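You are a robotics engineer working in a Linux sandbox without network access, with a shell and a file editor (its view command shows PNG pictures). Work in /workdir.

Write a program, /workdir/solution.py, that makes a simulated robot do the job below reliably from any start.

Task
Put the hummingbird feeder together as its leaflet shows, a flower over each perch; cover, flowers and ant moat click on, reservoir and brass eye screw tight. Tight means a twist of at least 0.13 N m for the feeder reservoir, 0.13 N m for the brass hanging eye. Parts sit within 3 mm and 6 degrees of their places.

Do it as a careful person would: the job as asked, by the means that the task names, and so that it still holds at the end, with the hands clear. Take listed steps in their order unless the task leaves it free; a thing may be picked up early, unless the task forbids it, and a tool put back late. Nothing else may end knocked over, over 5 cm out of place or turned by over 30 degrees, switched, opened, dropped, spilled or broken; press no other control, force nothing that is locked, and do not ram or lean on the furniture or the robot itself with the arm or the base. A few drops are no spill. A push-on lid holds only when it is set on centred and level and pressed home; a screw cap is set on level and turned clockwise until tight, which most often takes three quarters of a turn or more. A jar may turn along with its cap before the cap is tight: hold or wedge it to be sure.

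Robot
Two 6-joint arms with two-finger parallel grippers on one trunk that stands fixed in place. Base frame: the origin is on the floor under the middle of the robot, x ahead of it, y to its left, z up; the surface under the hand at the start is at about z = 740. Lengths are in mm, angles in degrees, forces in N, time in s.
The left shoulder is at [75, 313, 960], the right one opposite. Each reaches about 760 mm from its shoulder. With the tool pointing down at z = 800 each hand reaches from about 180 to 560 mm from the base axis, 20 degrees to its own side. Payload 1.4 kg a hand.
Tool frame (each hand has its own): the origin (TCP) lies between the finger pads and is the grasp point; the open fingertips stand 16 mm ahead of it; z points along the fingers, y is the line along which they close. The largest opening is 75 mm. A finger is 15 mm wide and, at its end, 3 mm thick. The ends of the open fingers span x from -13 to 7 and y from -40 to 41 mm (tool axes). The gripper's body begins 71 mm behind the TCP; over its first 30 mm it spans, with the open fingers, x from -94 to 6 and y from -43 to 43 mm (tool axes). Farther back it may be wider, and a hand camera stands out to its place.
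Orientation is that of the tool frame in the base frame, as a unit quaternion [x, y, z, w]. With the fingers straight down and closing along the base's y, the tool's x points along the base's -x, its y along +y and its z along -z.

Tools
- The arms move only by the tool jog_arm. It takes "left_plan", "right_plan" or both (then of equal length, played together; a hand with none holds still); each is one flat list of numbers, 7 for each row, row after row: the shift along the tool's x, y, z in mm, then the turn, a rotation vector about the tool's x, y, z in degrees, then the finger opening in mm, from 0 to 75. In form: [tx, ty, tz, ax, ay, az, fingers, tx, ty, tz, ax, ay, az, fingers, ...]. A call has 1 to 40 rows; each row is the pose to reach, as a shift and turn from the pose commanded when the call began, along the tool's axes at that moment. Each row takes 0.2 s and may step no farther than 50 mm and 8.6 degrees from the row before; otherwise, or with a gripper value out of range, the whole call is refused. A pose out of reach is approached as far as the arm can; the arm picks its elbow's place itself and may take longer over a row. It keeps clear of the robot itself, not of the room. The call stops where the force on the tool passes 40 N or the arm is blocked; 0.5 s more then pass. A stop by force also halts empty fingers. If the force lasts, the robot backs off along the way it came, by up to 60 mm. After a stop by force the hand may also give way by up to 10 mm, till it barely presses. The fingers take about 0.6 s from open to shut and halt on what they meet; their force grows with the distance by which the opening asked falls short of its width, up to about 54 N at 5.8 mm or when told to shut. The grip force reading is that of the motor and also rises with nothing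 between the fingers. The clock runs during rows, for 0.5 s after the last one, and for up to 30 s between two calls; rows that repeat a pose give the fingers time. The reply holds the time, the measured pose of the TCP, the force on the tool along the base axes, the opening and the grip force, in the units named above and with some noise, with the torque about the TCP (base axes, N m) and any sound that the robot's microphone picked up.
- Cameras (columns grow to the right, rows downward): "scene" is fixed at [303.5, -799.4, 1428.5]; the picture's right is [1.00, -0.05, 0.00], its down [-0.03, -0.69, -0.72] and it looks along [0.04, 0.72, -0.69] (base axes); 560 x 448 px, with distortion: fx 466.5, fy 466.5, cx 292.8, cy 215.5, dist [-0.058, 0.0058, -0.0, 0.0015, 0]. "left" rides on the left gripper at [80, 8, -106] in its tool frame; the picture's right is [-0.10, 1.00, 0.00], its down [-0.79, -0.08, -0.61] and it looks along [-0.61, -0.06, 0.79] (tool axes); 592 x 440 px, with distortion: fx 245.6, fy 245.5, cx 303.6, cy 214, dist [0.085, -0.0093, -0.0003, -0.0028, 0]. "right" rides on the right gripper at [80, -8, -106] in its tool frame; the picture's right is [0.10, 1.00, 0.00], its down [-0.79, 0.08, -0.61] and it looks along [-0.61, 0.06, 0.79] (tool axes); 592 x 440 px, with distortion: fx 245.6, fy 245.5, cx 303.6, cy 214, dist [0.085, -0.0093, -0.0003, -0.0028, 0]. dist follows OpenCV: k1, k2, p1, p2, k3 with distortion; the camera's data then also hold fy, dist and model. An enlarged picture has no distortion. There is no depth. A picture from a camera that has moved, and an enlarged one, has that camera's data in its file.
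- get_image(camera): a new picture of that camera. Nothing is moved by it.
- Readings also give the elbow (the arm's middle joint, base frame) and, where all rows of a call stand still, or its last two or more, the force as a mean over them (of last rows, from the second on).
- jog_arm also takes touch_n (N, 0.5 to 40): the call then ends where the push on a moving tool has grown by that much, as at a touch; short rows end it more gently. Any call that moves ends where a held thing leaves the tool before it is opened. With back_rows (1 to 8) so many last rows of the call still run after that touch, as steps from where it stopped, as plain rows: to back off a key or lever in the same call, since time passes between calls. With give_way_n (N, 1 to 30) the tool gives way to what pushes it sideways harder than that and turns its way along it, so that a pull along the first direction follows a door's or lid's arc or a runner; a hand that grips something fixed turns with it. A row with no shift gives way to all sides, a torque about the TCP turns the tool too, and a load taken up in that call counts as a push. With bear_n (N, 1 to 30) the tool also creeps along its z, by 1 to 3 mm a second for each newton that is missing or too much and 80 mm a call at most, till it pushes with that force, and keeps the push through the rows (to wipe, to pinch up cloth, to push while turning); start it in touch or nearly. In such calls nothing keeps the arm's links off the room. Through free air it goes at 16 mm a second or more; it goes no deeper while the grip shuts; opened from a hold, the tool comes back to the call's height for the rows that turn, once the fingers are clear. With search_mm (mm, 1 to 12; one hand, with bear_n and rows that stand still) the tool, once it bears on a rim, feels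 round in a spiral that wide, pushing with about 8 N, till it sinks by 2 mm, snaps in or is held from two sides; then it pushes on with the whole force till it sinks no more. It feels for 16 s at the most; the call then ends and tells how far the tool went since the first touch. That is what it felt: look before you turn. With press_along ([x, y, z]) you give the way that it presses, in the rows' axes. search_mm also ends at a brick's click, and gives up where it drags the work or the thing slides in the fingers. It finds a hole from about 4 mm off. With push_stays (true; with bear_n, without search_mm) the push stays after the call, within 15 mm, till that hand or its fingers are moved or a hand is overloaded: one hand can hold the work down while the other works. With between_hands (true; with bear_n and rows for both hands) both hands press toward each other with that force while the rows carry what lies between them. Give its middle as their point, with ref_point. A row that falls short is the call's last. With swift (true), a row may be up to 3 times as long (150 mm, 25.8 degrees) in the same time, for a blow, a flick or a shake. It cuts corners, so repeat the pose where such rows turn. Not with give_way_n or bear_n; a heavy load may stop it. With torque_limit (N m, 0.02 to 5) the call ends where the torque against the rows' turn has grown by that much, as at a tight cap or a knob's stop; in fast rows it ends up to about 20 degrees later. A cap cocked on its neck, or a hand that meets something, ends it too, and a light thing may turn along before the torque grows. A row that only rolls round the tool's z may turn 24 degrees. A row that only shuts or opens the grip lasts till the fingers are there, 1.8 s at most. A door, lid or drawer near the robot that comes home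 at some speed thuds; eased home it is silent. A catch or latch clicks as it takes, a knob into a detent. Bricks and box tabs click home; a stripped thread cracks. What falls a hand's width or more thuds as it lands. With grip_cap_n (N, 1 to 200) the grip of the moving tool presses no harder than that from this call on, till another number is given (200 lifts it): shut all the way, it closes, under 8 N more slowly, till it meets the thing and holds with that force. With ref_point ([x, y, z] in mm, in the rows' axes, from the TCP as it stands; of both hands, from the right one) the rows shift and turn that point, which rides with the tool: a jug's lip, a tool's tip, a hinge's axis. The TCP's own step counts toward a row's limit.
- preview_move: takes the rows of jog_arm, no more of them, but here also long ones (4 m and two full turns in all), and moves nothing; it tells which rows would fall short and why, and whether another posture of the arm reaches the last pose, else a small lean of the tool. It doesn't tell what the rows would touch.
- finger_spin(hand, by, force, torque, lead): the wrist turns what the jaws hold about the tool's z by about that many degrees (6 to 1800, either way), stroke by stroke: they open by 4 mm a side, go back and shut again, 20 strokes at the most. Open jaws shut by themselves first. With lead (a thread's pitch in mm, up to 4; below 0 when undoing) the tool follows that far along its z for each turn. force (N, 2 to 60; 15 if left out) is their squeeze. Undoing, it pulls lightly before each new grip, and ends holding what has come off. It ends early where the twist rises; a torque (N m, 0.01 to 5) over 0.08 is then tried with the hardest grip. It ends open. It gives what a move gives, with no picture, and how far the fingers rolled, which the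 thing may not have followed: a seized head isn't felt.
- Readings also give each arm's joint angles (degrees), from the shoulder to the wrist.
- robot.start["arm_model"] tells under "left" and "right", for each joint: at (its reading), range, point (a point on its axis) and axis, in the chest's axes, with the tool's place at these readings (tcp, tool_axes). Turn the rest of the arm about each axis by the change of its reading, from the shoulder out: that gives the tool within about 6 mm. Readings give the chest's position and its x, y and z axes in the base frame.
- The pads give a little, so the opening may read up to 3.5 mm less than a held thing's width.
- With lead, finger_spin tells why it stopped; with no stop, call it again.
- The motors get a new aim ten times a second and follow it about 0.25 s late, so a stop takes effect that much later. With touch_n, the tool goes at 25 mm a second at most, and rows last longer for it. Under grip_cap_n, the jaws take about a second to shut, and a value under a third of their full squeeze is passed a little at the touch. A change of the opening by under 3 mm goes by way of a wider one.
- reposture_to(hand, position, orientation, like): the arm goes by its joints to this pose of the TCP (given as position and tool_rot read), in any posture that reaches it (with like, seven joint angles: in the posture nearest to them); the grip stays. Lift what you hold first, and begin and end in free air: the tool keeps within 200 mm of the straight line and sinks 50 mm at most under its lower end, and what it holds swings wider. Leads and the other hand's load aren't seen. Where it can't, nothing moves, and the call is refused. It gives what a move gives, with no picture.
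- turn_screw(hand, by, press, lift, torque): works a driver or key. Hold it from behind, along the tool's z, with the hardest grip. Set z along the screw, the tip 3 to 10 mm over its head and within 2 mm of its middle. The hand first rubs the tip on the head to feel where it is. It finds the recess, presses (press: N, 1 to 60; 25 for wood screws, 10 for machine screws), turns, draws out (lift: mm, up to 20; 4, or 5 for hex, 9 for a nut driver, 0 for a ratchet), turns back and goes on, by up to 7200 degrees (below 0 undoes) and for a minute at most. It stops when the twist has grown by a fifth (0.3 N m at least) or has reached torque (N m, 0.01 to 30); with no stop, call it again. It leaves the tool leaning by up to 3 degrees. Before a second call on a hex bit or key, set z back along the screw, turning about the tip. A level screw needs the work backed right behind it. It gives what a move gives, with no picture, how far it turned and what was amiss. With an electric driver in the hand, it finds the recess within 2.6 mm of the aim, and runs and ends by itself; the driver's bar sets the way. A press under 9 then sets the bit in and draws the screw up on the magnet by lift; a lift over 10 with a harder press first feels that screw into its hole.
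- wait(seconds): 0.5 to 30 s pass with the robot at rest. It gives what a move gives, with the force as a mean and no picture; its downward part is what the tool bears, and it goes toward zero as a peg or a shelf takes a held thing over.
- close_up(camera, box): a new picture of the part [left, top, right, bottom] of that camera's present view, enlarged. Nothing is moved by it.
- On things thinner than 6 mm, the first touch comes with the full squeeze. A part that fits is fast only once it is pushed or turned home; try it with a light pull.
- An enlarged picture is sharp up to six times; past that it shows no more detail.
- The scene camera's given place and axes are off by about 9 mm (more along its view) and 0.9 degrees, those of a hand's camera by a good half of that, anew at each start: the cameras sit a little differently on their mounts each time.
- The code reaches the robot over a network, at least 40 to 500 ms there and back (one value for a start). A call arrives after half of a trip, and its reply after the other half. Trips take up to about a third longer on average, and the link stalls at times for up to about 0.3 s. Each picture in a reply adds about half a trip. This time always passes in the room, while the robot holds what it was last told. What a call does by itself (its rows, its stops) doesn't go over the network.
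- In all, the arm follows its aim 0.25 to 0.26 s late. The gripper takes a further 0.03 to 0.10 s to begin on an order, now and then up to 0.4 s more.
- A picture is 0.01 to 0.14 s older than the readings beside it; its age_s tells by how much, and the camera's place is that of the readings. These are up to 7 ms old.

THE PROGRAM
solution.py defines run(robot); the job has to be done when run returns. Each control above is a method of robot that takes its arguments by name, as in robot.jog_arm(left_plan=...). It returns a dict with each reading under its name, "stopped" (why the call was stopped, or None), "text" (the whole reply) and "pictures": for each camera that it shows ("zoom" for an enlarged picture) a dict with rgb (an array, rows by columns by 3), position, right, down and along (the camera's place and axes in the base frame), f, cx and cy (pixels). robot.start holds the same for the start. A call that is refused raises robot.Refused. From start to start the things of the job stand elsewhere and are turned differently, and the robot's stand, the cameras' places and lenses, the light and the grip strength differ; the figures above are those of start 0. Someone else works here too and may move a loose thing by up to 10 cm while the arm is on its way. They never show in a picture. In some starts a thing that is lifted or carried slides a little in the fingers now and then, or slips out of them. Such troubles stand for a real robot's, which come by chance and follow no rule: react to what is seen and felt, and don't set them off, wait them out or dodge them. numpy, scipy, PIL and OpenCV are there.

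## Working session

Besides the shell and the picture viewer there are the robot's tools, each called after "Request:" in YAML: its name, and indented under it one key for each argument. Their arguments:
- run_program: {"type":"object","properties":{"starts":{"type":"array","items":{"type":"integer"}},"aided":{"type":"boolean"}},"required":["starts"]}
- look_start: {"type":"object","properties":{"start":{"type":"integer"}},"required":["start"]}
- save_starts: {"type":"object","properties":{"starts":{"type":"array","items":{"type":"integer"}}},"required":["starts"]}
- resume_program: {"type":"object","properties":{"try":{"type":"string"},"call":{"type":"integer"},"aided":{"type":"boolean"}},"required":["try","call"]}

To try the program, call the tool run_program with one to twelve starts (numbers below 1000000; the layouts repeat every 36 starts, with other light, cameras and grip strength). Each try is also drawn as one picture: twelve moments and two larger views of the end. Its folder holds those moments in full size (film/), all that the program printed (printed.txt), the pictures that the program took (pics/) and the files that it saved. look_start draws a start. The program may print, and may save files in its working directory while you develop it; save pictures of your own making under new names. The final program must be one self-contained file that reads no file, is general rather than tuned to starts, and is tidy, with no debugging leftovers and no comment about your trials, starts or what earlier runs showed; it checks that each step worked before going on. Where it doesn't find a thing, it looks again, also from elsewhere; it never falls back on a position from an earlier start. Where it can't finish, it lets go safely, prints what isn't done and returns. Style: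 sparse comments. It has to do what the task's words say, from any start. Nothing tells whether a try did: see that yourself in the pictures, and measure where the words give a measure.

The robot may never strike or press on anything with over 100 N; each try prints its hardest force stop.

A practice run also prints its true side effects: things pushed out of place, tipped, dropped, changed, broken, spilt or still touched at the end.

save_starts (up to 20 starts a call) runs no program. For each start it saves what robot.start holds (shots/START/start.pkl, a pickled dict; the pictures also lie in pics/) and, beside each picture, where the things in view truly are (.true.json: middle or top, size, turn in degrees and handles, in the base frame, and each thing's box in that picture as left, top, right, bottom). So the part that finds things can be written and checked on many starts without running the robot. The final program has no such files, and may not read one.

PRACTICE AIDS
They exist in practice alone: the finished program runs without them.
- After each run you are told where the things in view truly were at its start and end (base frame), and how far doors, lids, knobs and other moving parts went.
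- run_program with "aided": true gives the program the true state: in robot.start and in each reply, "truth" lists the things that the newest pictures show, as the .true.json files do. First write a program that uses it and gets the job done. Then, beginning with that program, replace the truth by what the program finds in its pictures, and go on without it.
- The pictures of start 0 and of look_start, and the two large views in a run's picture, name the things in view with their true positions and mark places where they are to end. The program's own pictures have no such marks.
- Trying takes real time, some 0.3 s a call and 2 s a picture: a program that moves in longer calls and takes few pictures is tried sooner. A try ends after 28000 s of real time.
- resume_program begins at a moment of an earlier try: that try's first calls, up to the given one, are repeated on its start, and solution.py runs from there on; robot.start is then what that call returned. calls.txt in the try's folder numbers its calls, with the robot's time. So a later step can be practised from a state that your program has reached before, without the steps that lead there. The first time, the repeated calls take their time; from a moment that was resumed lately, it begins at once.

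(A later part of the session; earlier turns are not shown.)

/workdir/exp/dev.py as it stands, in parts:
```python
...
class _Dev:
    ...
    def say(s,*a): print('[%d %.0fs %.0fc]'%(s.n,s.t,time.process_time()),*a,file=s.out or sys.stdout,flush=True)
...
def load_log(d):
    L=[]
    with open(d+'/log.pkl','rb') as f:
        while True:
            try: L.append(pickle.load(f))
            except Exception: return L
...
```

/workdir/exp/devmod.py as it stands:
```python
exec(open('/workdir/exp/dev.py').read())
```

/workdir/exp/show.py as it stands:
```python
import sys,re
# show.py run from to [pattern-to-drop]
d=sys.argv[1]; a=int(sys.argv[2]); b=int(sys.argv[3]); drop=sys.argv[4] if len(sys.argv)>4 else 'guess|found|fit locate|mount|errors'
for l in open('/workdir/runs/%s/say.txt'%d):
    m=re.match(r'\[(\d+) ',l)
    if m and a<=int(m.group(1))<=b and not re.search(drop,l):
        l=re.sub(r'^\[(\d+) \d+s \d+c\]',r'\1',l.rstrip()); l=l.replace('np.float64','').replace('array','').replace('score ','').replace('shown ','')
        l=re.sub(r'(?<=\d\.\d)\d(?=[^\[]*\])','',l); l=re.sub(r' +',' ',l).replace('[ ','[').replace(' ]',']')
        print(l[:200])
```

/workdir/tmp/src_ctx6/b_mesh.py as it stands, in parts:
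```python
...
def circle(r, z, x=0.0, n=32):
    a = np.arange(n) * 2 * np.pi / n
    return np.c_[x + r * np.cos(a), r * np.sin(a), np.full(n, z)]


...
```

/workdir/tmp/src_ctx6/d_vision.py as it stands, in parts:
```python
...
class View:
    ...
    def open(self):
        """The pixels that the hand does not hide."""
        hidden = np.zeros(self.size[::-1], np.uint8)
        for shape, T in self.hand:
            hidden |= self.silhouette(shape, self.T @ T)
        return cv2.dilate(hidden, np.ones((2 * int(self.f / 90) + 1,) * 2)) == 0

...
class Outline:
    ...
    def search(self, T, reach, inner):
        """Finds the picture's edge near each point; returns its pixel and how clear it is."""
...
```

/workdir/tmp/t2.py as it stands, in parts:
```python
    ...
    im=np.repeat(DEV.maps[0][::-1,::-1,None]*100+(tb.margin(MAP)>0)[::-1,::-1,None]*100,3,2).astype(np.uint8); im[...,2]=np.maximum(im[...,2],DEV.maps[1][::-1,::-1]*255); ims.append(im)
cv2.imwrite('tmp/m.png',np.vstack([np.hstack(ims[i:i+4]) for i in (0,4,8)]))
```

Request:
run_program:
  starts: [2,6,12,16,7,11]
  aided: true

```text
start 2: the program ran to its end; ended at 793 s after 699 calls; force stops 0; side effects: none; picture: runs/043_start2/film.png
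truly, at the start (base frame, mm): feeder base middle [399.0, -27.0, 754.0], turned 66.0 degrees; perch middle [565.0, -408.0, 747.0], turned -91.0 degrees; perch middle [552.0, -41.0, 747.0], turned 116.0 degrees; perch middle [542.0, -276.0, 747.0], turned 133.0 degrees; perch middle [579.0, -129.0, 747.0], turned -7.0 degrees; rubber gasket middle [309.0, 425.0, 743.0], turned 139.0 degrees; feeder cover middle [317.0, 239.0, 756.0], turned 83.0 degrees; feeder flower middle [557.0, -173.0, 750.0], turned -1.0 degrees; feeder flower middle [242.0, -329.0, 750.0], turned -103.0 degrees; feeder flower middle [255.0, -271.0, 750.0], turned -109.0 degrees; feeder flower middle [283.0, -448.0, 750.0], turned 124.0 degrees; feeder reservoir middle [477.0, 274.0, 802.0], turned 94.0 degrees; ant moat middle [554.0, 328.0, 761.0], turned 96.0 degrees; brass hanging eye middle [260.0, 338.0, 761.0], turned -144.0 degrees; bottle stand middle [485.0, 200.0, 748.0], turned -90.0 degrees; drying board middle [395.0, -285.0, 749.0], turned -90.0 degrees
truly, at the end (base frame, mm): feeder base middle [307.0, 0.0, 754.0], turned 46.0 degrees; perch middle [249.0, -180.0, 747.0], turned -61.0 degrees; perch middle [366.0, 61.0, 757.0], turned 46.0 degrees; perch middle [248.0, -61.0, 757.0], turned -134.0 degrees; perch middle [368.0, -59.0, 757.0], turned -44.0 degrees; rubber gasket middle [309.0, 425.0, 743.0], turned 139.0 degrees; feeder cover middle [307.0, 0.0, 778.0], turned 46.0 degrees; feeder flower middle [557.0, -173.0, 750.0], turned -1.0 degrees; feeder flower middle [242.0, -329.0, 750.0], turned -103.0 degrees; feeder flower middle [255.0, -271.0, 750.0], turned -109.0 degrees; feeder flower middle [283.0, -448.0, 750.0], turned 124.0 degrees; feeder reservoir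 middle [477.0, 274.0, 802.0], turned 94.0 degrees; ant moat middle [554.0, 328.0, 761.0], turned 96.0 degrees; brass hanging eye middle [260.0, 338.0, 761.0], turned -144.0 degrees; drying board middle [395.0, -285.0, 749.0], turned -90.0 degrees; bottle stand middle [485.0, 200.0, 748.0], turned -90.0 degrees
Starting over from a new look: the base is not where it was
Starting over from a new look: the perch did not find its hole
Starting over from a new look: the perch did not find its hole
Not done: perch, flower, gasket, reservoir, moat, eye
end 699 calls 793 s, cpu 100

start 6: the program ran to its end; ended at 1066 s after 798 calls; force stops 0; side effects: none; picture: runs/043_start6/film.png
truly, at the start (base frame, mm): feeder base middle [481.0, -131.0, 754.0], turned -174.0 degrees; perch middle [547.0, 25.0, 747.0], turned 63.0 degrees; perch middle [317.0, -585.0, 747.0], turned -135.0 degrees; perch middle [350.0, -4.0, 747.0], turned 60.0 degrees; perch middle [254.0, -508.0, 747.0], turned -151.0 degrees; rubber gasket middle [299.0, 328.0, 743.0], turned 94.0 degrees; feeder cover middle [339.0, 116.0, 756.0], turned -129.0 degrees; feeder flower middle [583.0, -409.0, 750.0], turned -86.0 degrees; feeder flower middle [359.0, -150.0, 750.0], turned -136.0 degrees; feeder flower middle [275.0, -308.0, 750.0], turned -23.0 degrees; feeder flower middle [462.0, -597.0, 750.0], turned 136.0 degrees; feeder reservoir middle [469.0, 275.0, 802.0], turned -37.0 degrees; ant moat middle [618.0, 242.0, 761.0], turned 77.0 degrees; brass hanging eye middle [522.0, 170.0, 761.0], turned 100.0 degrees; drying board middle [395.0, -385.0, 749.0], turned -90.0 degrees; bottle stand middle [485.0, 100.0, 748.0], turned -90.0 degrees
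truly, at the end (base frame, mm): feeder base middle [284.0, 45.0, 754.0], turned -135.0 degrees; perch middle [224.0, 105.0, 757.0], turned 135.0 degrees; perch middle [224.0, -15.0, 757.0], turned -135.0 degrees; perch middle [345.0, 105.0, 757.0], turned 45.0 degrees; perch middle [344.0, -16.0, 757.0], turned -45.0 degrees; rubber gasket middle [299.0, 328.0, 743.0], turned 94.0 degrees; feeder cover middle [284.0, 45.0, 778.0], turned 44.0 degrees; feeder flower middle [677.0, -419.0, 753.0], turned -97.0 degrees; feeder flower middle [462.0, -597.0, 750.0], turned 136.0 degrees; feeder reservoir middle [469.0, 275.0, 802.0], turned -37.0 degrees; ant moat middle [618.0, 242.0, 761.0], turned 77.0 degrees; brass hanging eye middle [522.0, 170.0, 761.0], turned 100.0 degrees; drying board middle [395.0, -385.0, 749.0], turned -90.0 degrees
Starting over from a new look: the flower did not find its hole
Starting over from a new look: no way was found to take the flower
Starting over from a new look: the flower is not where it was
Not done: flower, gasket, reservoir, moat, eye
end 798 calls 1066 s, cpu 137

start 12: the program ran to its end; ended at 1261 s after 1146 calls; force stops 0; side effects: none; picture: runs/043_start12/film.png
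truly, at the start (base frame, mm): feeder base middle [574.0, -142.0, 754.0], turned 5.0 degrees; perch middle [664.0, -352.0, 747.0], turned 117.0 degrees; perch middle [649.0, -450.0, 747.0], turned -162.0 degrees; perch middle [396.0, -207.0, 747.0], turned -45.0 degrees; perch middle [309.0, -527.0, 747.0], turned 175.0 degrees; rubber gasket middle [341.0, 200.0, 743.0], turned -10.0 degrees; feeder cover middle [396.0, -8.0, 756.0], turned -175.0 degrees; feeder flower middle [331.0, -434.0, 750.0], turned -169.0 degrees; feeder flower middle [557.0, -267.0, 750.0], turned 168.0 degrees; feeder flower middle [298.0, -115.0, 750.0], turned 22.0 degrees; feeder flower middle [320.0, -351.0, 750.0], turned 102.0 degrees; feeder reservoir middle [536.0, -8.0, 802.0], turned 168.0 degrees; ant moat middle [533.0, 300.0, 761.0], turned -12.0 degrees; brass hanging eye middle [491.0, 180.0, 761.0], turned 133.0 degrees; bottle stand middle [535.0, 100.0, 748.0], turned -90.0 degrees; drying board middle [445.0, -385.0, 749.0], turned -90.0 degrees
truly, at the end (base frame, mm): feeder base middle [350.0, 29.0, 754.0], turned 62.0 degrees; perch middle [275.0, 69.0, 757.0], turned 152.0 degrees; perch middle [390.0, 104.0, 758.0], turned 58.0 degrees; perch middle [425.0, -11.0, 757.0], turned -28.0 degrees; perch middle [310.0, -46.0, 757.0], turned -118.0 degrees; rubber gasket middle [341.0, 200.0, 743.0], turned -10.0 degrees; feeder cover middle [350.0, 29.0, 778.0], turned 153.0 degrees; feeder flower middle [331.0, -434.0, 750.0], turned -169.0 degrees; feeder flower middle [313.0, 48.0, 775.0], turned -157.0 degrees; feeder flower middle [497.0, -110.0, 750.0], turned 89.0 degrees; feeder reservoir middle [536.0, -8.0, 802.0], turned 168.0 degrees; ant moat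 middle [533.0, 300.0, 761.0], turned -12.0 degrees; brass hanging eye middle [491.0, 180.0, 761.0], turned 133.0 degrees; drying board middle [445.0, -385.0, 749.0], turned -90.0 degrees
Starting over from a new look: the flower did not find its hole
Starting over from a new look: the flower did not find its hole
Starting over from a new look: the flower did not find its hole
Not done: flower, gasket, reservoir, moat, eye
end 1146 calls 1261 s, cpu 168

start 16: the program ran to its end; ended at 827 s after 725 calls; force stops 0; side effects: none; picture: runs/043_start16/film.png
truly, at the start (base frame, mm): feeder base middle [362.0, 79.0, 754.0], turned 97.0 degrees; perch middle [529.0, 115.0, 747.0], turned 142.0 degrees; perch middle [247.0, -322.0, 747.0], turned -159.0 degrees; perch middle [560.0, -436.0, 747.0], turned -37.0 degrees; perch middle [344.0, -81.0, 747.0], turned -113.0 degrees; rubber gasket middle [273.0, 432.0, 743.0], turned 176.0 degrees; feeder cover middle [323.0, 260.0, 756.0], turned 79.0 degrees; feeder flower middle [556.0, -189.0, 750.0], turned -103.0 degrees; feeder flower middle [293.0, -41.0, 750.0], turned -83.0 degrees; feeder flower middle [275.0, -141.0, 750.0], turned -54.0 degrees; feeder flower middle [310.0, -425.0, 750.0], turned -51.0 degrees; feeder reservoir middle [488.0, 355.0, 802.0], turned -74.0 degrees; ant moat middle [439.0, 434.0, 761.0], turned 172.0 degrees; brass hanging eye middle [219.0, 141.0, 761.0], turned 171.0 degrees; drying board middle [395.0, -235.0, 749.0], turned -90.0 degrees; bottle stand middle [485.0, 250.0, 748.0], turned -90.0 degrees
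truly, at the end (base frame, mm): feeder base middle [357.0, 70.0, 754.0], turned 94.0 degrees; perch middle [272.0, 64.0, 757.0], turned -176.0 degrees; perch middle [441.0, 77.0, 757.0], turned 4.0 degrees; perch middle [351.0, 155.0, 757.0], turned 94.0 degrees; perch middle [362.0, -14.0, 757.0], turned -86.0 degrees; rubber gasket middle [356.0, 69.0, 778.0], turned -177.0 degrees; feeder cover middle [357.0, 70.0, 778.0], turned -89.0 degrees; feeder flower middle [398.0, 71.0, 775.0], turned -108.0 degrees; feeder flower middle [316.0, 70.0, 775.0], turned 52.0 degrees; feeder flower middle [357.0, 29.0, 775.0], turned -158.0 degrees; feeder flower middle [356.0, 111.0, 775.0], turned 142.0 degrees; feeder reservoir middle [357.0, 70.0, 843.0], turned -143.0 degrees; ant moat middle [439.0, 434.0, 761.0], turned 172.0 degrees; brass hanging eye middle [219.0, 141.0, 761.0], turned 171.0 degrees; drying board middle [395.0, -236.0, 749.0], turned -90.0 degrees; bottle stand middle [485.0, 250.0, 748.0], turned -90.0 degrees
Starting over from a new look: the flower is not where it was
Starting over from a new look: the base is not where it was
Starting over from a new look: the base is not to be seen
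Not done: moat, eye
end 725 calls 827 s, cpu 121

start 7: the program ran to its end; ended at 606 s after 459 calls; force stops 0; side effects: feeder flower3 is still touched; picture: runs/043_start7/film.png
truly, at the start (base frame, mm): feeder base middle [488.0, -39.0, 754.0], turned 168.0 degrees; perch middle [483.0, -171.0, 747.0], turned 122.0 degrees; perch middle [333.0, -74.0, 747.0], turned 34.0 degrees; perch middle [308.0, -216.0, 747.0], turned -63.0 degrees; perch middle [298.0, -435.0, 747.0], turned 127.0 degrees; rubber gasket middle [291.0, -11.0, 743.0], turned 139.0 degrees; feeder cover middle [285.0, 142.0, 756.0], turned -37.0 degrees; feeder flower middle [232.0, -52.0, 750.0], turned -39.0 degrees; feeder flower middle [386.0, -171.0, 750.0], turned -113.0 degrees; feeder flower middle [553.0, -167.0, 750.0], turned 3.0 degrees; feeder flower middle [580.0, -385.0, 749.0], turned 86.0 degrees; feeder reservoir middle [304.0, 337.0, 802.0], turned 31.0 degrees; ant moat middle [412.0, 383.0, 761.0], turned -37.0 degrees; brass hanging eye middle [423.0, 297.0, 761.0], turned 143.0 degrees; drying board middle [488.0, -348.0, 749.0], turned -102.0 degrees; bottle stand middle [485.0, 150.0, 748.0], turned -90.0 degrees
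truly, at the end (base frame, mm): feeder base middle [482.0, -35.0, 754.0], turned 167.0 degrees; perch middle [463.0, -118.0, 757.0], turned -103.0 degrees; perch middle [501.0, 48.0, 757.0], turned 77.0 degrees; perch middle [565.0, -54.0, 757.0], turned -13.0 degrees; perch middle [400.0, -16.0, 757.0], turned 167.0 degrees; rubber gasket middle [291.0, -11.0, 743.0], turned 139.0 degrees; feeder cover middle [482.0, -35.0, 778.0], turned -103.0 degrees; feeder flower middle [492.0, 5.0, 775.0], turned 106.0 degrees; feeder flower middle [473.0, -75.0, 775.0], turned -113.0 degrees; feeder flower middle [443.0, -26.0, 775.0], turned -143.0 degrees; feeder flower middle [562.0, -380.0, 823.0], turned 83.0 degrees; feeder reservoir middle [304.0, 337.0, 802.0], turned 31.0 degrees; ant moat middle [412.0, 383.0, 761.0], turned -37.0 degrees; brass hanging eye middle [423.0, 297.0, 761.0], turned 143.0 degrees; drying board middle [488.0, -348.0, 749.0], turned -102.0 degrees; feeder leaflet middle [713.0, 27.0, 873.0], turned -88.0 degrees
Starting over from a new look: there is no place for the flower
Starting over from a new look: there is no place for the flower
Starting over from a new look: there is no place for the flower
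Not done: flower, gasket, reservoir, moat, eye
end 459 calls 606 s, cpu 76

start 11: the program ran to its end; ended at 695 s after 549 calls; force stops 0; side effects: none; picture: runs/043_start11/film.png
truly, at the start (base frame, mm): feeder base middle [321.0, 63.0, 754.0], turned -163.0 degrees; perch middle [583.0, -30.0, 747.0], turned -76.0 degrees; perch middle [262.0, -87.0, 747.0], turned 74.0 degrees; perch middle [253.0, -241.0, 747.0], turned 105.0 degrees; perch middle [490.0, 2.0, 747.0], turned -21.0 degrees; rubber gasket middle [237.0, 415.0, 743.0], turned -35.0 degrees; feeder cover middle [338.0, 295.0, 756.0], turned -120.0 degrees; feeder flower middle [532.0, -102.0, 750.0], turned -96.0 degrees; feeder flower middle [282.0, -387.0, 750.0], turned -127.0 degrees; feeder flower middle [441.0, -69.0, 750.0], turned -105.0 degrees; feeder reservoir middle [503.0, 83.0, 802.0], turned 152.0 degrees; ant moat middle [487.0, 369.0, 761.0], turned 104.0 degrees; brass hanging eye middle [524.0, 465.0, 761.0], turned 172.0 degrees; bottle stand middle [485.0, 250.0, 748.0], turned -90.0 degrees; drying board middle [395.0, -235.0, 749.0], turned -90.0 degrees; feeder leaflet middle [732.0, 20.0, 873.0], turned -93.0 degrees
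truly, at the end (base frame, mm): feeder base middle [311.0, 77.0, 754.0], turned -135.0 degrees; perch middle [371.0, 17.0, 757.0], turned -45.0 degrees; perch middle [245.0, -408.0, 747.0], turned -119.0 degrees; perch middle [253.0, -241.0, 747.0], turned 105.0 degrees; perch middle [371.0, 137.0, 757.0], turned 45.0 degrees; rubber gasket middle [237.0, 415.0, 743.0], turned -35.0 degrees; feeder cover middle [311.0, 77.0, 778.0], turned 45.0 degrees; feeder flower middle [532.0, -102.0, 750.0], turned -96.0 degrees; feeder flower middle [282.0, -387.0, 750.0], turned -127.0 degrees; feeder flower middle [441.0, -69.0, 750.0], turned -105.0 degrees; feeder flower middle [527.0, -295.0, 750.0], turned -137.0 degrees; feeder reservoir middle [503.0, 83.0, 802.0], turned 152.0 degrees; ant moat middle [487.0, 369.0, 761.0], turned 104.0 degrees; brass hanging eye middle [524.0, 465.0, 761.0], turned 172.0 degrees; drying board middle [395.0, -235.0, 749.0], turned -90.0 degrees; bottle stand middle [485.0, 250.0, 748.0], turned -90.0 degrees
Starting over from a new look: the perch did not find its hole
Starting over from a new look: reposture_to was refused: it found no way there; nothing moved
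Starting over from a new look: reposture_to was refused: it found no way there; nothing moved
Not done: perch, flower, gasket, reservoir, moat, eye
end 547 calls 695 s, cpu 117
```

```bash
cd /workdir; cat > exp/pecks.py <<'E'
import sys,re
for d in sys.argv[1:]:
    out=[]
    for l in open('/workdir/runs/%s/say.txt'%d):
        n=re.match(r'\[(\d+)',l)
        if not n: continue
        n=n.group(1)
        if '=====' in l: out.append([n,l.split()[-1],'',0])
        elif ' plan ' in l and out and 'VIA' not in l: m=re.search(r'(left|right) lean (\S+).*> (\d+)',l); out[-1][2]='%s%s/%s'%(m[1][0],m[2],m[3])
        elif ' peck ' in l: out[-1][3]+=1
        elif 'TROUBLE' in l and out: out[-1][1]+='!'
    print(d,' | '.join('%s %s %s x%d'%tuple(o) for o in out))
E
python3 exp/pecks.py 043_start{2,6,12,16,7,11}; python3 exp/show.py 043_start12 0 9999 'guess|found|mount|errors|at grasp|fit (locate|base|flower|perch)' | awk '/===== flower/{f=1} f' | head -75
```

```text
043_start2 155 cover l0/0 x1 | 191 perch l-20/20 x2 | 241 perch! r-10/10 x12 | 451 perch r0/0 x2 | 497 perch r0/0 x3 | 546 perch! r-20/20 x12
043_start6 73 cover r0/0 x1 | 111 perch r-10/10 x3 | 196 perch r-20/20 x1 | 233 perch r0/0 x5 | 301 perch r0/0 x1 | 336 flower r0/0 x2 | 384 flower! r-10/10 x12 | 576 flower r-10/10 x12 | 718 flower! r-10/10 x0 | 786 flower! r10/10 x0
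043_start12 137 cover l0/0 x1 | 173 perch r-10/10 x4 | 240 perch r0/0 x2 | 317 perch r0/0 x2 | 359 perch r-10/10 x6 | 473 flower! r-10/10 x12 | 668 flower r-10/10 x9 | 788 flower r0/0 x2 | 835 flower! r0/0 x12 | 1011 flower! r0/0 x12
043_start16 74 cover l0/0 x1 | 110 perch r0/0 x1 | 148 perch l0/0 x1 | 188 perch r-20/20 x1 | 249 perch l-10/10 x6 | 356 flower!  x0 | 398 flower l0/0 x2 | 443 flower r0/0 x2 | 492 flower r-20/20 x2 | 536 flower r-10/10 x1 | 578 gasket l0/0 x1 | 608 reservoir!! l0/0 x1
043_start7 73 cover l10/10 x1 | 110 perch r0/0 x1 | 149 perch r-20/20 x4 | 219 perch r-20/20 x2 | 263 perch r0/0 x1 | 302 flower r0/0 x2 | 346 flower r0/0 x2 | 392 flower l0/0 x1 | 434 flower!!!  x0
043_start11 121 cover l0/0 x1 | 159 perch! r-10/10 x12 | 334 perch l0/0 x2 | 409 perch! r0/0 x0 | 480 perch r0/0 x1 | 542 perch! r-10/10 x0
473 ===== flower
477 plan flower [299. -118. 751.] tilt 0 cost 1.5 right lean -10 w 27 open 49 tool 10 > 10
487 gripped 24.6 of 27.0
489 fit held flower 0.83 0.74 [-1.6 -0.3 -0.6 -0.1 -0.6 0.0]
492 fit held flower 0.83 0.75 [0.1 -0.1 -0.2 0.3 -0.1 0.0]
504 peck flower [0. 0.] ray 56 [-0.1 -0.3 12.4] [-1.1 -1.5 9.3] [-1.3 -1.8 8.2] [-1.2 -1.7 7.2] [-1.3 -1.8 7.0] F [-0.3 0.6 3.4]
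514 peck flower [0. 0.] ray 56 [0.6 0.8 13.4] [-0.7 -0.8 9.0] [-0.7 -0.8 8.9] F [-1.3 -0.7 2.5]
518 fit held flower 0.93 0.70 [0.3 -0.1 0.3 0.0 0.7 -0.1]
523 peck flower [0.2 0.2] ray 56 [1.7 1.7 12.5] [0.8 0.6 9.7] [0.8 0.7 9.6] F [-1.2 -1.9 4.1]
533 peck flower [-0.2 0.2] ray 56 [2.4 3. 15.7] [0.5 0.7 9.7] [0.4 0.6 9.5] F [-0.6 -0.3 3.7]
540 peck flower [0. -0.5] ray 56 [1.0 0.9 11.7] [0.2 0.1 9.5] [0.3 0.2 9.4] F [-1.7 -1.9 4.6]
544 fit held flower 0.88 0.74 [-0.2 0.0 0.2 0.0 -0.6 -0.0]
552 peck flower [0.2 -1.] ray 56 [1.2 -0.0 15.1] [-0.6 -2.3 8.8] [-0.5 -2.2 8.0] [-0.5 -2.2 7.9] F [-0.9 -0.6 3.8]
562 peck flower [-0.7 0.5] ray 56 [0.3 1.7 13.6] [-0.8 0.3 9.4] [-1.0 0.1 9.3] F [-1.5 -2.3 4.3]
572 peck flower [0.5 -1.] ray 56 [1.0 -0.2 12.7] [-0.1 -1.6 8.3] [-0.3 -1.8 8.0] F [-0.3 -0.4 3.5]
576 fit held flower 0.93 0.71 [0.0 0.1 0.1 0.1 0.5 -0.0]
584 peck flower [0.7 -0.7] ray 56 [1.3 0.0 12.2] [-0.2 -1.3 8.7] [-0.3 -1.5 7.6] [-0.4 -1.6 7.3] F [-0.4 -0.7 2.8]
594 peck flower [0.7 1.7] ray 56 [1.8 3.1 15.] [-0.0 0.9 9.1] [-0.0 0.9 9.0] F [-2.2 -1.7 4.]
604 peck flower [1. -0.7] ray 56 [1.8 0.3 13.2] [0.1 -1.5 8.4] [0.0 -1.7 7.9] F [-0.2 0.2 2.7]
607 fit held flower 0.92 0.70 [0.0 -0.1 0.0 -0.0 0.0 -0.0]
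614 peck flower [1.2 1.7] ray 56 [2.2 3.0 13.3] [1.0 1.4 9.1] [0.8 1.5 9.1] F [-0.9 -0.9 3.5]
617 TROUBLE the flower did not find its hole enter:90 < fit_part:107 < step:287 < assemble:312
622 fit held flower 0.87 0.74 [-0.4 0.1 0.5 -0.1 -0.3 0.0]
625 set down flower [320. -170.] [-4.6 -2.8 -0.8 -0.3 0.6 -0.1] [0.4 -0.2 4.4]
668 shows perch 0.84 0.83
668 shows perch 0.60 0.74
668 shows perch 0.81 0.86
668 shows perch 0.73 0.69
668 shows flower 0.75 0.00
668 shows flower 0.75 0.00
668 shows flower 0.75 0.00
668 shows flower 0.71 0.02
668 shows reservoir 0.96 0.02
668 ===== flower
672 plan flower [314. -176. 750.] tilt 0 cost 1.5 right lean -10 w 27 open 49 tool 10 > 10
684 gripped 24.2 of 27.0
686 fit held flower 0.95 0.74 [-1.2 -0.4 0.4 0.0 -0.5 -0.0]
689 fit held flower 0.90 0.74 [-0.1 -0.1 0.1 0.3 -0.5 -0.0]
701 peck flower [0. 0.] ray 76 [1.3 1.2 14.8] [-0.5 -0.9 8.6] [-0.5 -0.9 7.6] [-0.5 -0.8 7.5] F [-0.1 0. 2.3]
710 peck flower [0. 0.2] ray 76 [1.4 1.5 12.9] [0.4 0.4 9.3] [0.4 0.4 9.2] F [-1. -0.9 4.5]
713 fit held flower 0.91 0.69 [0.2 -0.1 0.1 -0.2 0.9 -0.1]
718 peck flower [-0.2 -0.2] ray 76 [0.9 0.9 11.9] [0.5 0.4 10.8] [-0.3 -0.4 8.7] [-0.3 -0.5 7.3] [-0.2 -0.4 7.1] F [0.1 0.3 3.8]
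728 peck flower [-0.2 1.] ray 76 [0.1 1.5 14.1] [-1.3 -0.2 9.3] [-1.4 -0.2 9.0] F [-0.8 -0.9 3.8]
738 peck flower [0. 1.2] ray 76 [1.5 2.7 13.0] [0.4 1.4 9.2] [0.3 1.3 9.0] F [-1.6 -1. 4.2]
742 fit held flower 0.92 0.69 [0.0 0.0 0.0 -0.0 0.1 0.0]
749 peck flower [0.7 -0.7] ray 76 [1.1 0.3 12.3] [0.1 -0.7 8.8] [-0.0 -1.0 8.3] F [0.5 0.1 2.2]
758 peck flower [-0.7 1.] ray 76 [0.4 1.9 12.3] [-0.6 0.8 9.3] [-0.7 0.7 9.0] F [-1.4 -0.5 2.6]
768 peck flower [1.2 -0.2] ray 76 [2.6 1.1 13.3] [1.3 -0.3 9.0] [1.4 -0.3 8.8] F [-1.7 -1.9 3.7]
772 fit held flower 0.92 0.69 [0.1 0.1 -0.1 0.1 0.1 0.0]
779 peck flower [0.5 -2.] ray 76 [2.2 0.0 14.0] [0.5 -1.7 9.4] [0.3 -2.0 8.6] [0.2 -2.1 6.9] F [0.8 0.6 3.6]
781 push 6 [-0.0 -2.4 5.1 0.2 -0.3 -0.1] [0.3 1.3 6.7] 0
782 HEARD snap
782 push 12 [-0.4 -2.9 -0.4 0.0 -0.1 -0.1] [0.8 1.8 11.8] 1
788 fit seated flower 0.85 0.91 [-0.6 -1.8 0.7 1.9 -0.4 -0.]
788 shows flower 0.75 0.95
788 ===== flower
791 plan flower [559. -270. 750.] tilt 0 cost 1.3 right lean 0 w 27 open 49 tool 0 > 0
803 gripped 24.2 of 27.0
805 fit held flower 0.82 0.74 [-0.0 -0.4 -0.1 0.2 -0.7 0.4]
809 fit held flower 0.91 0.75 [0.6 0.0 -0.0 -0.0 1.0 -0.0]
817 peck flower [0. 0.] ray 148 [1.3 2.1 14.5] [0.5 0.2 9.4] [0.7 0.4 9.1] F [-1.1 0.3 1.9]
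826 peck flower [-0.7 0.] ray 148 [-0.2 0.2 8.4] [0.3 1.1 5.9] F [0.3 0.3 3.2]
828 push 6 [0.0 0.6 2.9 0.2 -0.0 -0.1] [0.3 0.3 7.9] 0
829 HEARD snap
829 push 12 [-0.2 0.0 -1.9 0.1 0.0 -0.1] [1.3 2.7 11.7] 1
835 fit seated flower 0.84 0.94 [0.6 -0.7 1.6 0.3 0.3 -0.3]
835 shows flower 0.75 0.83
835 ===== flower
838 plan flower [323. -353. 750.] tilt 0 cost 0.9 right lean 0 w 27 open 49 tool 0 > 0
850 gripped 24.5 of 27.0
852 fit held flower 0.90 0.67 [-0.7 -0.3 0.4 -0.4 0.4 -0.3]
855 fit held flower 0.94 0.67 [0.1 0. 0.1 -0.0 0.3 0.0]
865 peck flower [0. 0.] ray -43 [1.7 1.3 13.8] [0.8 0.5 10.6] [0.3 0.1 9.1] [0.3 0.1 9.0] F [-1.6 -0.3 3.]
874 peck flower [-0.7 0.5] ray -43 [-1.0 0.8 9.4] [-1.2 0.7 9.3] F [0. 0.2 2.2]
878 hold 0.71, other 0.73
```

```bash
cd /workdir; cat > exp/landing.py <<'E'
import sys,re,numpy as np
np.set_printoptions(precision=2,suppress=True,linewidth=170)
ENTRY = {"cover": 6.8, "perch": 11.5, "flower": 9, "gasket": 19, "reservoir": 13, "moat": 9, "eye": 8}
def pecks(d):
    for l in open('/workdir/runs/%s/say.txt'%d):
        if ' peck ' in l:
            n=int(re.match(r'\[(\d+)',l)[1]); kind=l.split('peck ')[1].split()[0]; ray=float(re.search(r'ray (\S+)',l)[1])
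            v=[np.array(x.split(),float) for x in re.findall(r'\[([-\d. e]+)\]',l.split('peck')[1])]
            yield n,kind,ray,v[0],np.array(v[1:-1]),v[-1]
def at_rim(path,e):
    k=np.argmax(path[:,2]<=e) if (path[:,2]<=e).any() else None
    if k is None: return path[-1,:2]
    if k==0: return path[0,:2]
    a,b=path[k-1],path[k]; return (a+(b-a)*(a[2]-e)/(a[2]-b[2]))[:2]
if __name__=='__main__':
  for d in sys.argv[1:]:
    E={}
    for n,kind,ray,aim,path,F in pecks(d): E.setdefault(kind,[]).append(np.linalg.norm(at_rim(path,ENTRY[kind])-aim))
    print(d,{k:(len(v),np.percentile(v,[50,75,95]).round(2).tolist()) for k,v in E.items()})
E
python3 exp/landing.py 043_start{2,6,12,16,7,11}; cat > tmp/s1.py <<'E'
import sys; sys.path.insert(0,'/workdir/exp')
from devmod import *
d=sys.argv[1]; a,b=int(sys.argv[2]),int(sys.argv[3]); n=0; q0=None
for name,k,r in load_log('runs/'+d):
    if name!='note': n+=1; continue
    if a<=n<=b:
        if k=='settle': print(n,' settle',r['i'],'miss',r['miss'])
        if k=='steer':
            if q0 is not None: print(n,'     told',r['aim']-q0,'went',r['q']-q0,'rows',r['rows'])
    if k=='steer': q0=r['q']
E
python3 tmp/s1.py 043_start12 493 533
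```

```text
043_start2 {'cover': (1, [0.04, 0.04, 0.04]), 'perch': (31, [1.23, 27.25, 32.99])}
043_start6 {'cover': (1, [1.71, 1.71, 1.71]), 'perch': (10, [0.23, 0.81, 1.94]), 'flower': (26, [0.57, 1.38, 2.85])}
043_start12 {'cover': (1, [0.27, 0.27, 0.27]), 'perch': (14, [0.84, 1.26, 1.66]), 'flower': (47, [0.67, 0.94, 1.68])}
043_start16 {'cover': (1, [0.22, 0.22, 0.22]), 'perch': (9, [0.29, 0.55, 1.53]), 'flower': (7, [0.5, 0.94, 1.84]), 'gasket': (1, [0.56, 0.56, 0.56]), 'reservoir': (1, [0.34, 0.34, 0.34])}
043_start7 {'cover': (1, [0.47, 0.47, 0.47]), 'perch': (8, [0.76, 1.03, 1.53]), 'flower': (5, [0.68, 1.93, 3.65])}
043_start11 {'cover': (1, [0.01, 0.01, 0.01]), 'perch': (15, [0.55, 0.79, 1.07])}
494      told [-0.81  4.64  2.58 -5.58  1.12  1.26] went [-0.41  3.06  2.37 -4.39  0.13  0.17] rows 4
494  settle 0 miss [ 3.21  3.51  0.73  0.46 -0.34 -0.32]
495      told [-0.2   0.79  0.11 -2.18  0.5   0.54] went [ 0.01  0.01 -0.04 -0.91 -0.06  0.09] rows 2
495  settle 1 miss [ 0.34  0.21  0.78 -0.22  0.25 -0.25]
496  settle 0 miss [ 1.37  2.48  0.   -0.07  0.12 -0.12]
497      told [-0.08  0.25  0.33 -2.13 -1.42  0.24] went [ 0.08 -0.04  0.04 -0.81 -0.28 -0.08] rows 2
497  settle 1 miss [-1.17 -0.8   0.   -0.55  0.44 -0.14]
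498      told [-0.08  0.15  0.14  1.49 -0.57  1.33] went [ 0.01 -0.   -0.02  0.1   0.05  0.18] rows 2
498  settle 2 miss [-1.06 -0.76  0.   -0.53  0.41 -0.07]
499      told [-0.04  0.07  0.08  1.66 -0.31  1.39] went [-0.06  0.01  0.02  0.04  0.01  0.14] rows 2
499  settle 3 miss [-0.82 -0.67  0.   -0.51  0.36  0.07]
500      told [ 0.01  0.03  0.03  1.84 -0.16  0.62] went [ 0.11  0.    0.01  0.68 -0.01  0.  ] rows 2
500  settle 4 miss [ 1.35  1.75  0.   -0.01 -0.09  0.08]
501      told [-0.04  2.34  0.01  0.44 -0.06  0.25] went [-0.02  0.49  0.01 -0.09  0.1  -0.06] rows 4
502      told [-0.01  2.14 -0.    0.21 -0.07  0.12] went [-0.02  0.18 -0.04 -0.02  0.02  0.03] rows 4
503      told [ 0.15  1.78  1.23 -1.79 -0.17  0.12] went [ 0.03  0.02  0.23 -0.37 -0.15 -0.02] rows 3
504      told [ 0.2   1.67  1.14 -1.62  0.04  0.18] went [ 0.03 -0.03  0.06 -0.06  0.03  0.01] rows 3
505      told [ 0.07 -2.09  0.38 -0.44  0.    0.07] went [ 0.05 -0.13 -0.   -0.07  0.03  0.02] rows 4
506      told [ 0.01 -2.48  0.15 -0.15 -0.01  0.02] went [-0.05 -0.13  0.01 -0.01 -0.03 -0.02] rows 4
507      told [ 0.02 -2.73  0.06 -0.06  0.01  0.02] went [ 0.02 -0.6   0.01 -0.    0.   -0.01] rows 4
508  settle 0 miss [ 2.1   3.    0.   -0.27  0.12  0.08]
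509      told [ 0.03 -1.19  0.23 -2.21 -1.23  0.05] went [ 0.01  0.    0.   -0.99 -0.21  0.06] rows 2
509  settle 1 miss [-0.97 -1.22  0.   -0.98  0.55  0.04]
510      told [ 0.01 -0.6   0.12  1.54 -0.51 -0.  ] went [-0.06 -0.    0.02  0.09  0.1  -0.07] rows 2
510  settle 2 miss [-0.86 -1.1   0.   -0.96  0.53  0.04]
511      told [ 0.04 -0.3   0.05  1.75 -0.3   0.03] went [ 0.01  0.02 -0.03  0.62  0.02 -0.  ] rows 2
511  settle 3 miss [ 1.02  1.01  0.   -0.51  0.13  0.05]
512      told [ 0.01 -0.16  0.04 -1.49 -0.16  0.02] went [-0.04  0.03 -0.04 -0.03 -0.02  0.03] rows 2
512  settle 4 miss [ 0.89  0.87  0.   -0.52  0.14  0.05]
513      told [ 0.02  2.48  0.03 -0.44 -0.05 -0.01] went [ 0.05  0.69 -0.   -0.01  0.01 -0.01] rows 4
514      told [-0.01  2.03  0.01 -0.17 -0.03  0.  ] went [-0.08  0.01  0.   -0.01 -0.01  0.01] rows 4
515      told [ 0.03 -2.03  0.   -0.07 -0.01 -0.01] went [ 0.02 -0.18  0.05 -0.04  0.02 -0.05] rows 4
516      told [ 0.   -2.29 -0.02 -0.01 -0.01  0.02] went [ 0.01  0.   -0.04  0.06 -0.    0.  ] rows 4
517      told [-0.   -2.73  0.01 -0.03 -0.    0.01] went [ 0.06 -0.48  0.02 -0.01 -0.    0.03] rows 4
519  settle 0 miss [ 2.33  3.48  0.   -0.1  -0.06  0.02]
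520      told [ 0.01 -1.26  0.2  -2.35 -1.32  0.04] went [ 0.01 -0.01 -0.01 -0.92 -0.22  0.06] rows 2
520  settle 1 miss [-0.46 -0.19  0.   -0.7   0.34 -0.01]
521      told [-0.   -0.63  0.1   1.31 -0.55  1.11] went [-0.02  0.04 -0.01  0.11  0.09  0.15] rows 2
521  settle 2 miss [-0.28 -0.12  0.   -0.68  0.29  0.1 ]
522      told [ 0.01  2.33  0.05  0.44 -0.25  0.32] went [-0.07  0.43 -0.    0.02  0.02 -0.01] rows 4
523      told [ 0.03  2.25  0.02  0.17 -0.11  0.13] went [ 0.07  0.04 -0.04  0.    0.13 -0.1 ] rows 4
524      told [-0.02 -2.02  0.02  0.07 -0.09  0.09] went [ 0.05 -0.21  0.02 -0.05 -0.03  0.09] rows 4
525      told [-0.03 -2.21  0.    0.04 -0.03  0.  ] went [ 0.   -0.04 -0.01 -0.01  0.02  0.  ] rows 4
526      told [-0.01 -2.52  0.    0.02 -0.02  0.  ] went [-0.02 -0.78  0.02 -0.06 -0.03 -0.02] rows 4
527  settle 0 miss [-0.62  0.06  0.   -0.78  0.36  0.09]
528      told [ 0.03 -1.01  0.22  0.95 -1.37  0.05] went [-0.15  0.03 -0.04  0.1  -0.5  -0.  ] rows 2
528  settle 1 miss [-0.28 -1.13  0.   -0.85  0.02  0.03]
529      told [ 0.09 -0.52  0.13  1.37  1.47  0.03] went [-0.03 -0.    0.08 -0.1   0.31 -0.06] rows 2
529  settle 2 miss [-0.32 -0.9   0.   -0.82  0.06  0.04]
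530      told [ 0.06 -0.26  0.02  1.72  1.28  0.04] went [ 0.05 -0.01  0.    0.22  0.24  0.  ] rows 2
530  settle 3 miss [-0.42  0.22  0.   -0.55  0.13  0.09]
531      told [ 0.01 -0.12  0.01  0.75 -1.43  0.02] went [ 0.05  0.08 -0.09  0.01 -0.34  0.04] rows 2
531  settle 4 miss [-0.43 -0.2   0.   -0.61  0.09  0.07]
532      told [-0.02  2.83  0.04  0.3  -0.4  -0.01] went [-0.    0.92  0.03  0.    0.1   0.01] rows 4
533      told [-0.01  2.25  0.01  0.12 -0.2  -0.01] went [ 0.06  0.02 -0.01  0.01  0.   -0.04] rows 4
```

```bash
cd /workdir; cat > tmp/s2.py <<'E'
import sys; sys.path.insert(0,'/workdir/exp')
from devmod import *
W,H=280,200; ds=sys.argv[1:]; im=np.full((H*4,W*len(ds),3),255,np.uint8)
for c,d in enumerate(ds):
    q0=None; prev=None; D=[]
    for name,k,r in load_log('runs/'+d):
        if name!='note':
            continue
        if k=='steer':
            if prev=='settle' and r['hand']=='right': D.append((r['aim']-q0,r['q']-q0))
        if k=='settle': q0=r['q']
        prev=k
    D=np.array(D)
    for row,j in enumerate((0,2,3,4)):
        s=3.0 if j else 1.5
        o=np.array([c*W+W/2,row*H+H/2]); f=lambda x,y: tuple((o+[x*W/2/s,-y*H/2/s*1.6]).astype(int))
        for g in np.arange(-3,3.1,.5):
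            if abs(g)<s: cv2.line(im,f(g,-s/1.6),f(g,s/1.6),(200,200,200) if g%1 else (150,150,150),1)
            if abs(g)<s/1.6: cv2.line(im,f(-s,g),f(s,g),(200,200,200) if g%1 else (150,150,150),1)
        for t,w in zip(D[:,0,j],D[:,1,j]):
            if abs(t)<s and abs(w)<s/1.6: cv2.circle(im,f(t,w),2,(200,0,0),-1)
        cv2.putText(im,'%s j%d'%(d[4:],j),(c*W+3,row*H+14),0,.5,(0,0,200),1)
cv2.imwrite('tmp/m.png',im)
E
python3 tmp/s2.py 043_start{2,6,12,16,7,11}
```

```text
(no output)
```

View /workdir/tmp/m.png

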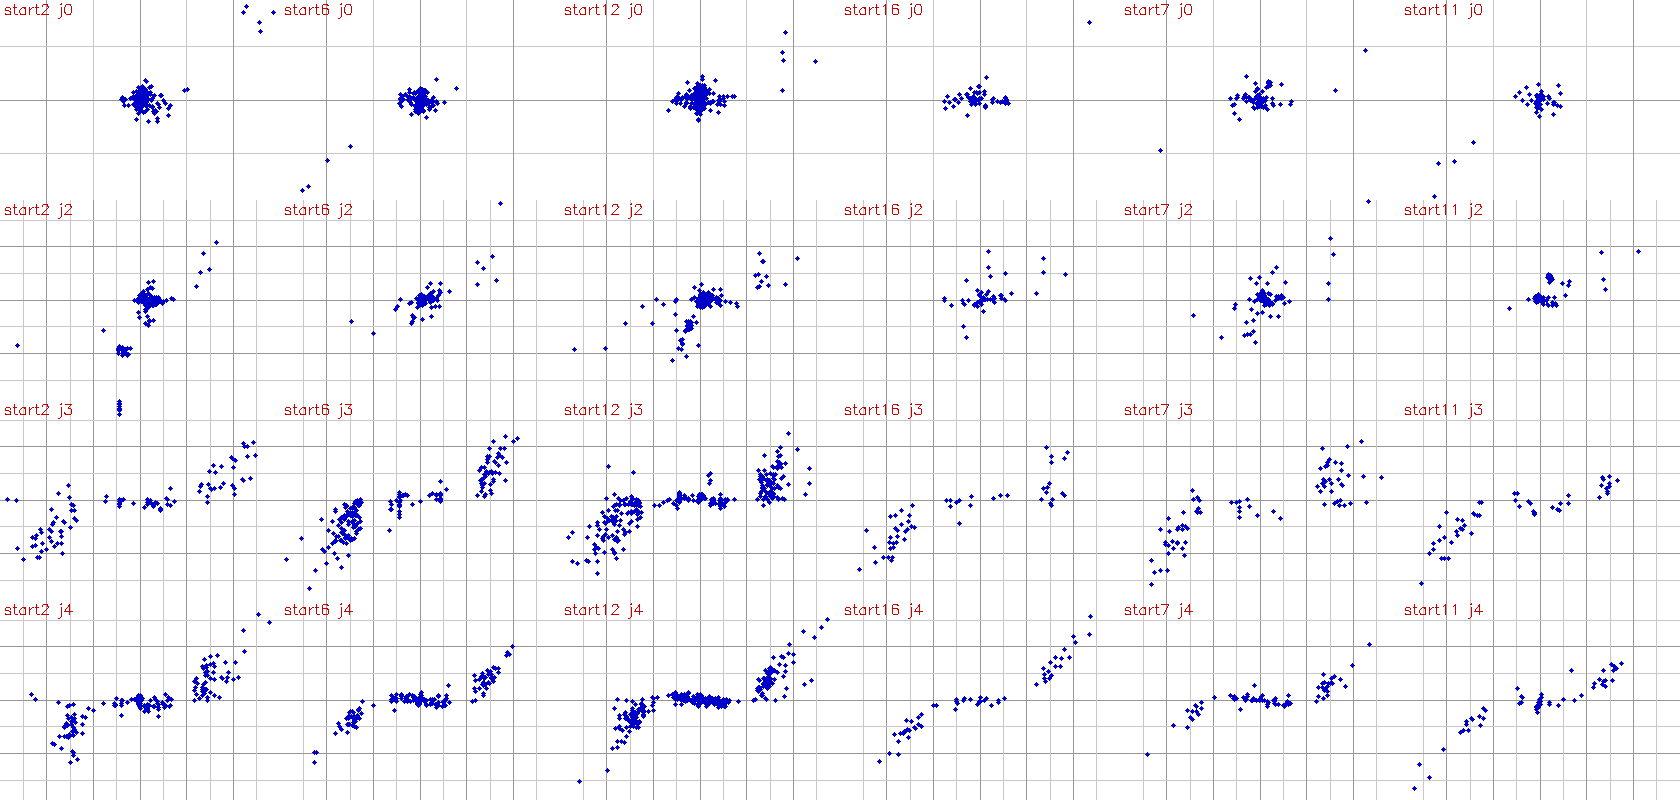

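```bash
cd /workdir; D='guess|found|mount|errors|at grasp|shows'; python3 exp/show.py 043_start2 241 300 "$D" | cut -c1-150; echo; python3 exp/show.py 043_start2 560 610 "$D"| cut -c1-150; echo;  python3 exp/show.py 043_start11 170 250 "$D"| cut -c1-150
```

```text
241 fit seated perch 1.00 0.79 [0.3 0.9 1.3 -3.1 2.8 0.1]
241 ===== perch
245 fit locate perch 0.97 1.00 [-0.3 3.7 -0.8 -0.6 0.1 -6.6]
246 fit locate flower 0.87 1.00 [-2.5 3.1 0.4 -0.9 0.7 9.5]
246 plan perch [585. -134. 747.] tilt 23 cost 12.2 right lean -40 w 14 open 36 tool 17 > 17 VIA [367. -507.]
249 fit perch 0.97 1.00 [1.4 -0.2 1.2 0.1 -0.3 -0.2]
253 fit perch 0.96 1.00 [-0.8 -0.1 0.3 -0.0 0.4 0.1]
256 gripped 12.6 of 14.0
258 fit held perch 0.93 0.64 [0.4 -0.5 -0.4 0.4 -0.3 -0.6]
262 fit held perch 0.95 0.66 [0.2 0.0 -0.2 -0.0 -0.1 0.2]
265 set down perch [367. -507.] [-2.8 0.5 2.2 -0.7 -0.0 0.0] [-0.8 0.2 7.1]
271 fit locate perch 0.98 1.00 [-0.9 -1.4 -1.2 -0.3 0.1 -0.5]
271 plan perch [377. -501. 747.] tilt 23 cost 2.1 right lean -10 w 14 open 36 tool 13 > 10
274 fit perch 0.99 1.00 [-0.1 0.4 0.6 0.1 0.0 -0.2]
277 fit perch 0.99 1.00 [1.7 1.0 0.9 -0.2 -0.0 0.2]
281 gripped 12.9 of 14.0
283 fit held perch 0.93 0.61 [-0.1 -0.6 -0.9 -0.0 0.5 0.1]
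287 fit held perch 0.84 0.62 [-0.5 -0.0 0.6 -0.0 -0.4 0.1]
288 fit base 0.96 0.55 [-1.7 1.7 0.9 0.5 0.1 -0.0]
293 fit base 0.98 0.57 [-0.8 -0.0 -0.2 0.2 0.2 0.0]
298 peck perch [0. 0.] ray 140 [-2.6 -5.4 17.7] [-5.8 -12.2 17.6] F [-0.7 -0.9 0.]
300 fit base 0.97 0.57 [0.6 -0.3 1.4 0.1 0.1 -0.0]

561 gripped 12.4 of 14.0
563 fit held perch 0.96 0.70 [0.9 -0.7 -0.4 -0.2 0.6 0.9]
567 fit held perch 0.99 0.71 [0.3 0.0 -0.3 -0.0 -0.2 -0.1]
568 fit base 0.99 0.35 [-0.8 0.4 -0.4 0.7 -0.3 -0.1]
573 fit base 0.99 0.42 [-1.0 0.4 0.0 0.1 -0.2 -0.]
579 peck perch [0. 0.] ray 137 [1.6 2.7 17.4] [0.1 0.3 12.1] [0.2 0.5 12.0] F [0.3 -1.5 5.2]
581 fit base 0.99 0.42 [0.0 0.5 0.6 0.1 -0.1 0.1]
587 peck perch [0.2 -0.5] ray 137 [0.3 0.1 12.8] [-0.1 -0.8 10.6] [-0.1 -0.7 10.4] F [-0.5 0.1 6.8]
590 fit held perch 0.97 0.62 [-0.3 0.1 -0.2 -0.1 -0.0 -0.2]
591 fit base 1.00 0.42 [0.1 0.1 -0.0 0.1 -0.1 -0.1]
597 peck perch [0.7 -0.2] ray 137 [1.6 2.8 16.1] [0.2 0.2 10.9] [0.3 0.4 10.6] F [-0.6 -0.5 7.5]
601 fit base 0.99 0.41 [0.6 -0.8 0.1 0.1 -0.1 0.2]
607 peck perch [1.2 -0.7] ray 137 [2.4 1.7 15.8] [2.2 1.3 14.7] [2.0 1.1 14.2] F [-1.6 -2.1 7.1]
610 fit base 1.00 0.43 [-0.1 0.0 0.0 0.1 -0.0 -0.0]

175 gripped 12.8 of 14.0
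177 fit held perch 0.84 0.61 [-1.3 -0.4 0.2 -0.2 0.5 -0.1]
181 fit held perch 0.79 0.62 [-0.8 -0.0 0.9 -0.2 -0.4 -0.2]
182 fit base 0.98 0.52 [-0.5 -0.6 -0.3 0.1 0.0 0.0]
184 fit base 0.97 0.59 [-0.3 0.2 -0.4 0.2 0.3 -0.0]
191 peck perch [0. 0.] ray -44 [1.0 0.9 16.8] [0.1 -0.0 13.0] [-0.4 -0.6 11.3] [-0.2 -0.5 10.9] F [-0.1 -0.5 5.4]
195 fit base 0.95 0.59 [0.5 0.2 1.7 0.2 0.0 -0.0]
197 peck perch [0. 0.5] ray -44 [0.3 0.8 12.6] [-1.2 -0.9 10.0] [-0.8 -0.5 9.7] F [1.6 0.7 6.7]
201 hold 0.67, other 0.70
201 fit held perch 0.67 0.56 [0.0 -0.1 0.0 0.1 -0.3 -0.0]
202 fit base 0.95 0.59 [-0.1 -0.1 0.0 0.0 0.1 -0.0]
204 peck perch [0. 0.5] ray -44 [1.9 2.3 17.4] [-1.0 -0.9 10.0] [-0.7 -0.6 9.6] F [-0.9 -0.6 5.6]
208 fit base 0.95 0.58 [0.0 0.1 0.4 0.1 0.1 -0.0]
210 peck perch [0. 0.5] ray -44 [1.9 2.3 17.1] [-0.9 -0.8 9.8] [-0.8 -0.6 9.6] F [-0.5 -0.7 3.8]
214 fit base 0.94 0.59 [-0. 0.1 0.1 0.0 0.1 -0.0]
216 peck perch [0.2 0.5] ray -44 [1.4 1.8 15.4] [-1.0 -0.9 9.9] [-0.8 -0.6 9.6] F [0.7 -0.3 4.9]
220 hold 0.70, other 0.78
220 fit held perch 0.70 0.53 [0.0 0.0 0.0 -0.2 -0.1 0.0]
221 fit base 0.95 0.59 [-0.2 -0.1 -0.2 0.0 0.0 0.0]
223 peck perch [0.2 0.5] ray -44 [1.5 1.8 14.9] [-0.7 -0.6 10.1] [-0.4 -0.3 9.8] F [-0.9 -0.9 5.9]
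227 fit base 0.95 0.59 [0.0 0.0 0.4 0.0 0.0 -0.]
233 peck perch [0.2 0.5] ray -44 [0.7 1.1 13.8] [0. 0.2 10.9] [0.5 0.7 9.5] [0.5 0.8 9.4] F [1.3 -0.2 6.4]
237 fit base 0.95 0.59 [0. 0.1 0.0 0.0 0.0 0.]
243 peck perch [1. -0.7] ray -44 [3.1 1.3 17.6] [1.1 -0.6 11.6] [0.8 -1.0 10.4] [0.6 -1.1 9.9] F [0.7 0. 4.4]
247 hold 0.66, other 0.73
247 fit held perch 0.66 0.56 [-0. -0.0 0.0 0.1 0.0 -0.1]
248 fit base 0.95 0.58 [-0.0 0.0 0.0 0.0 0.0 -0.0]
```

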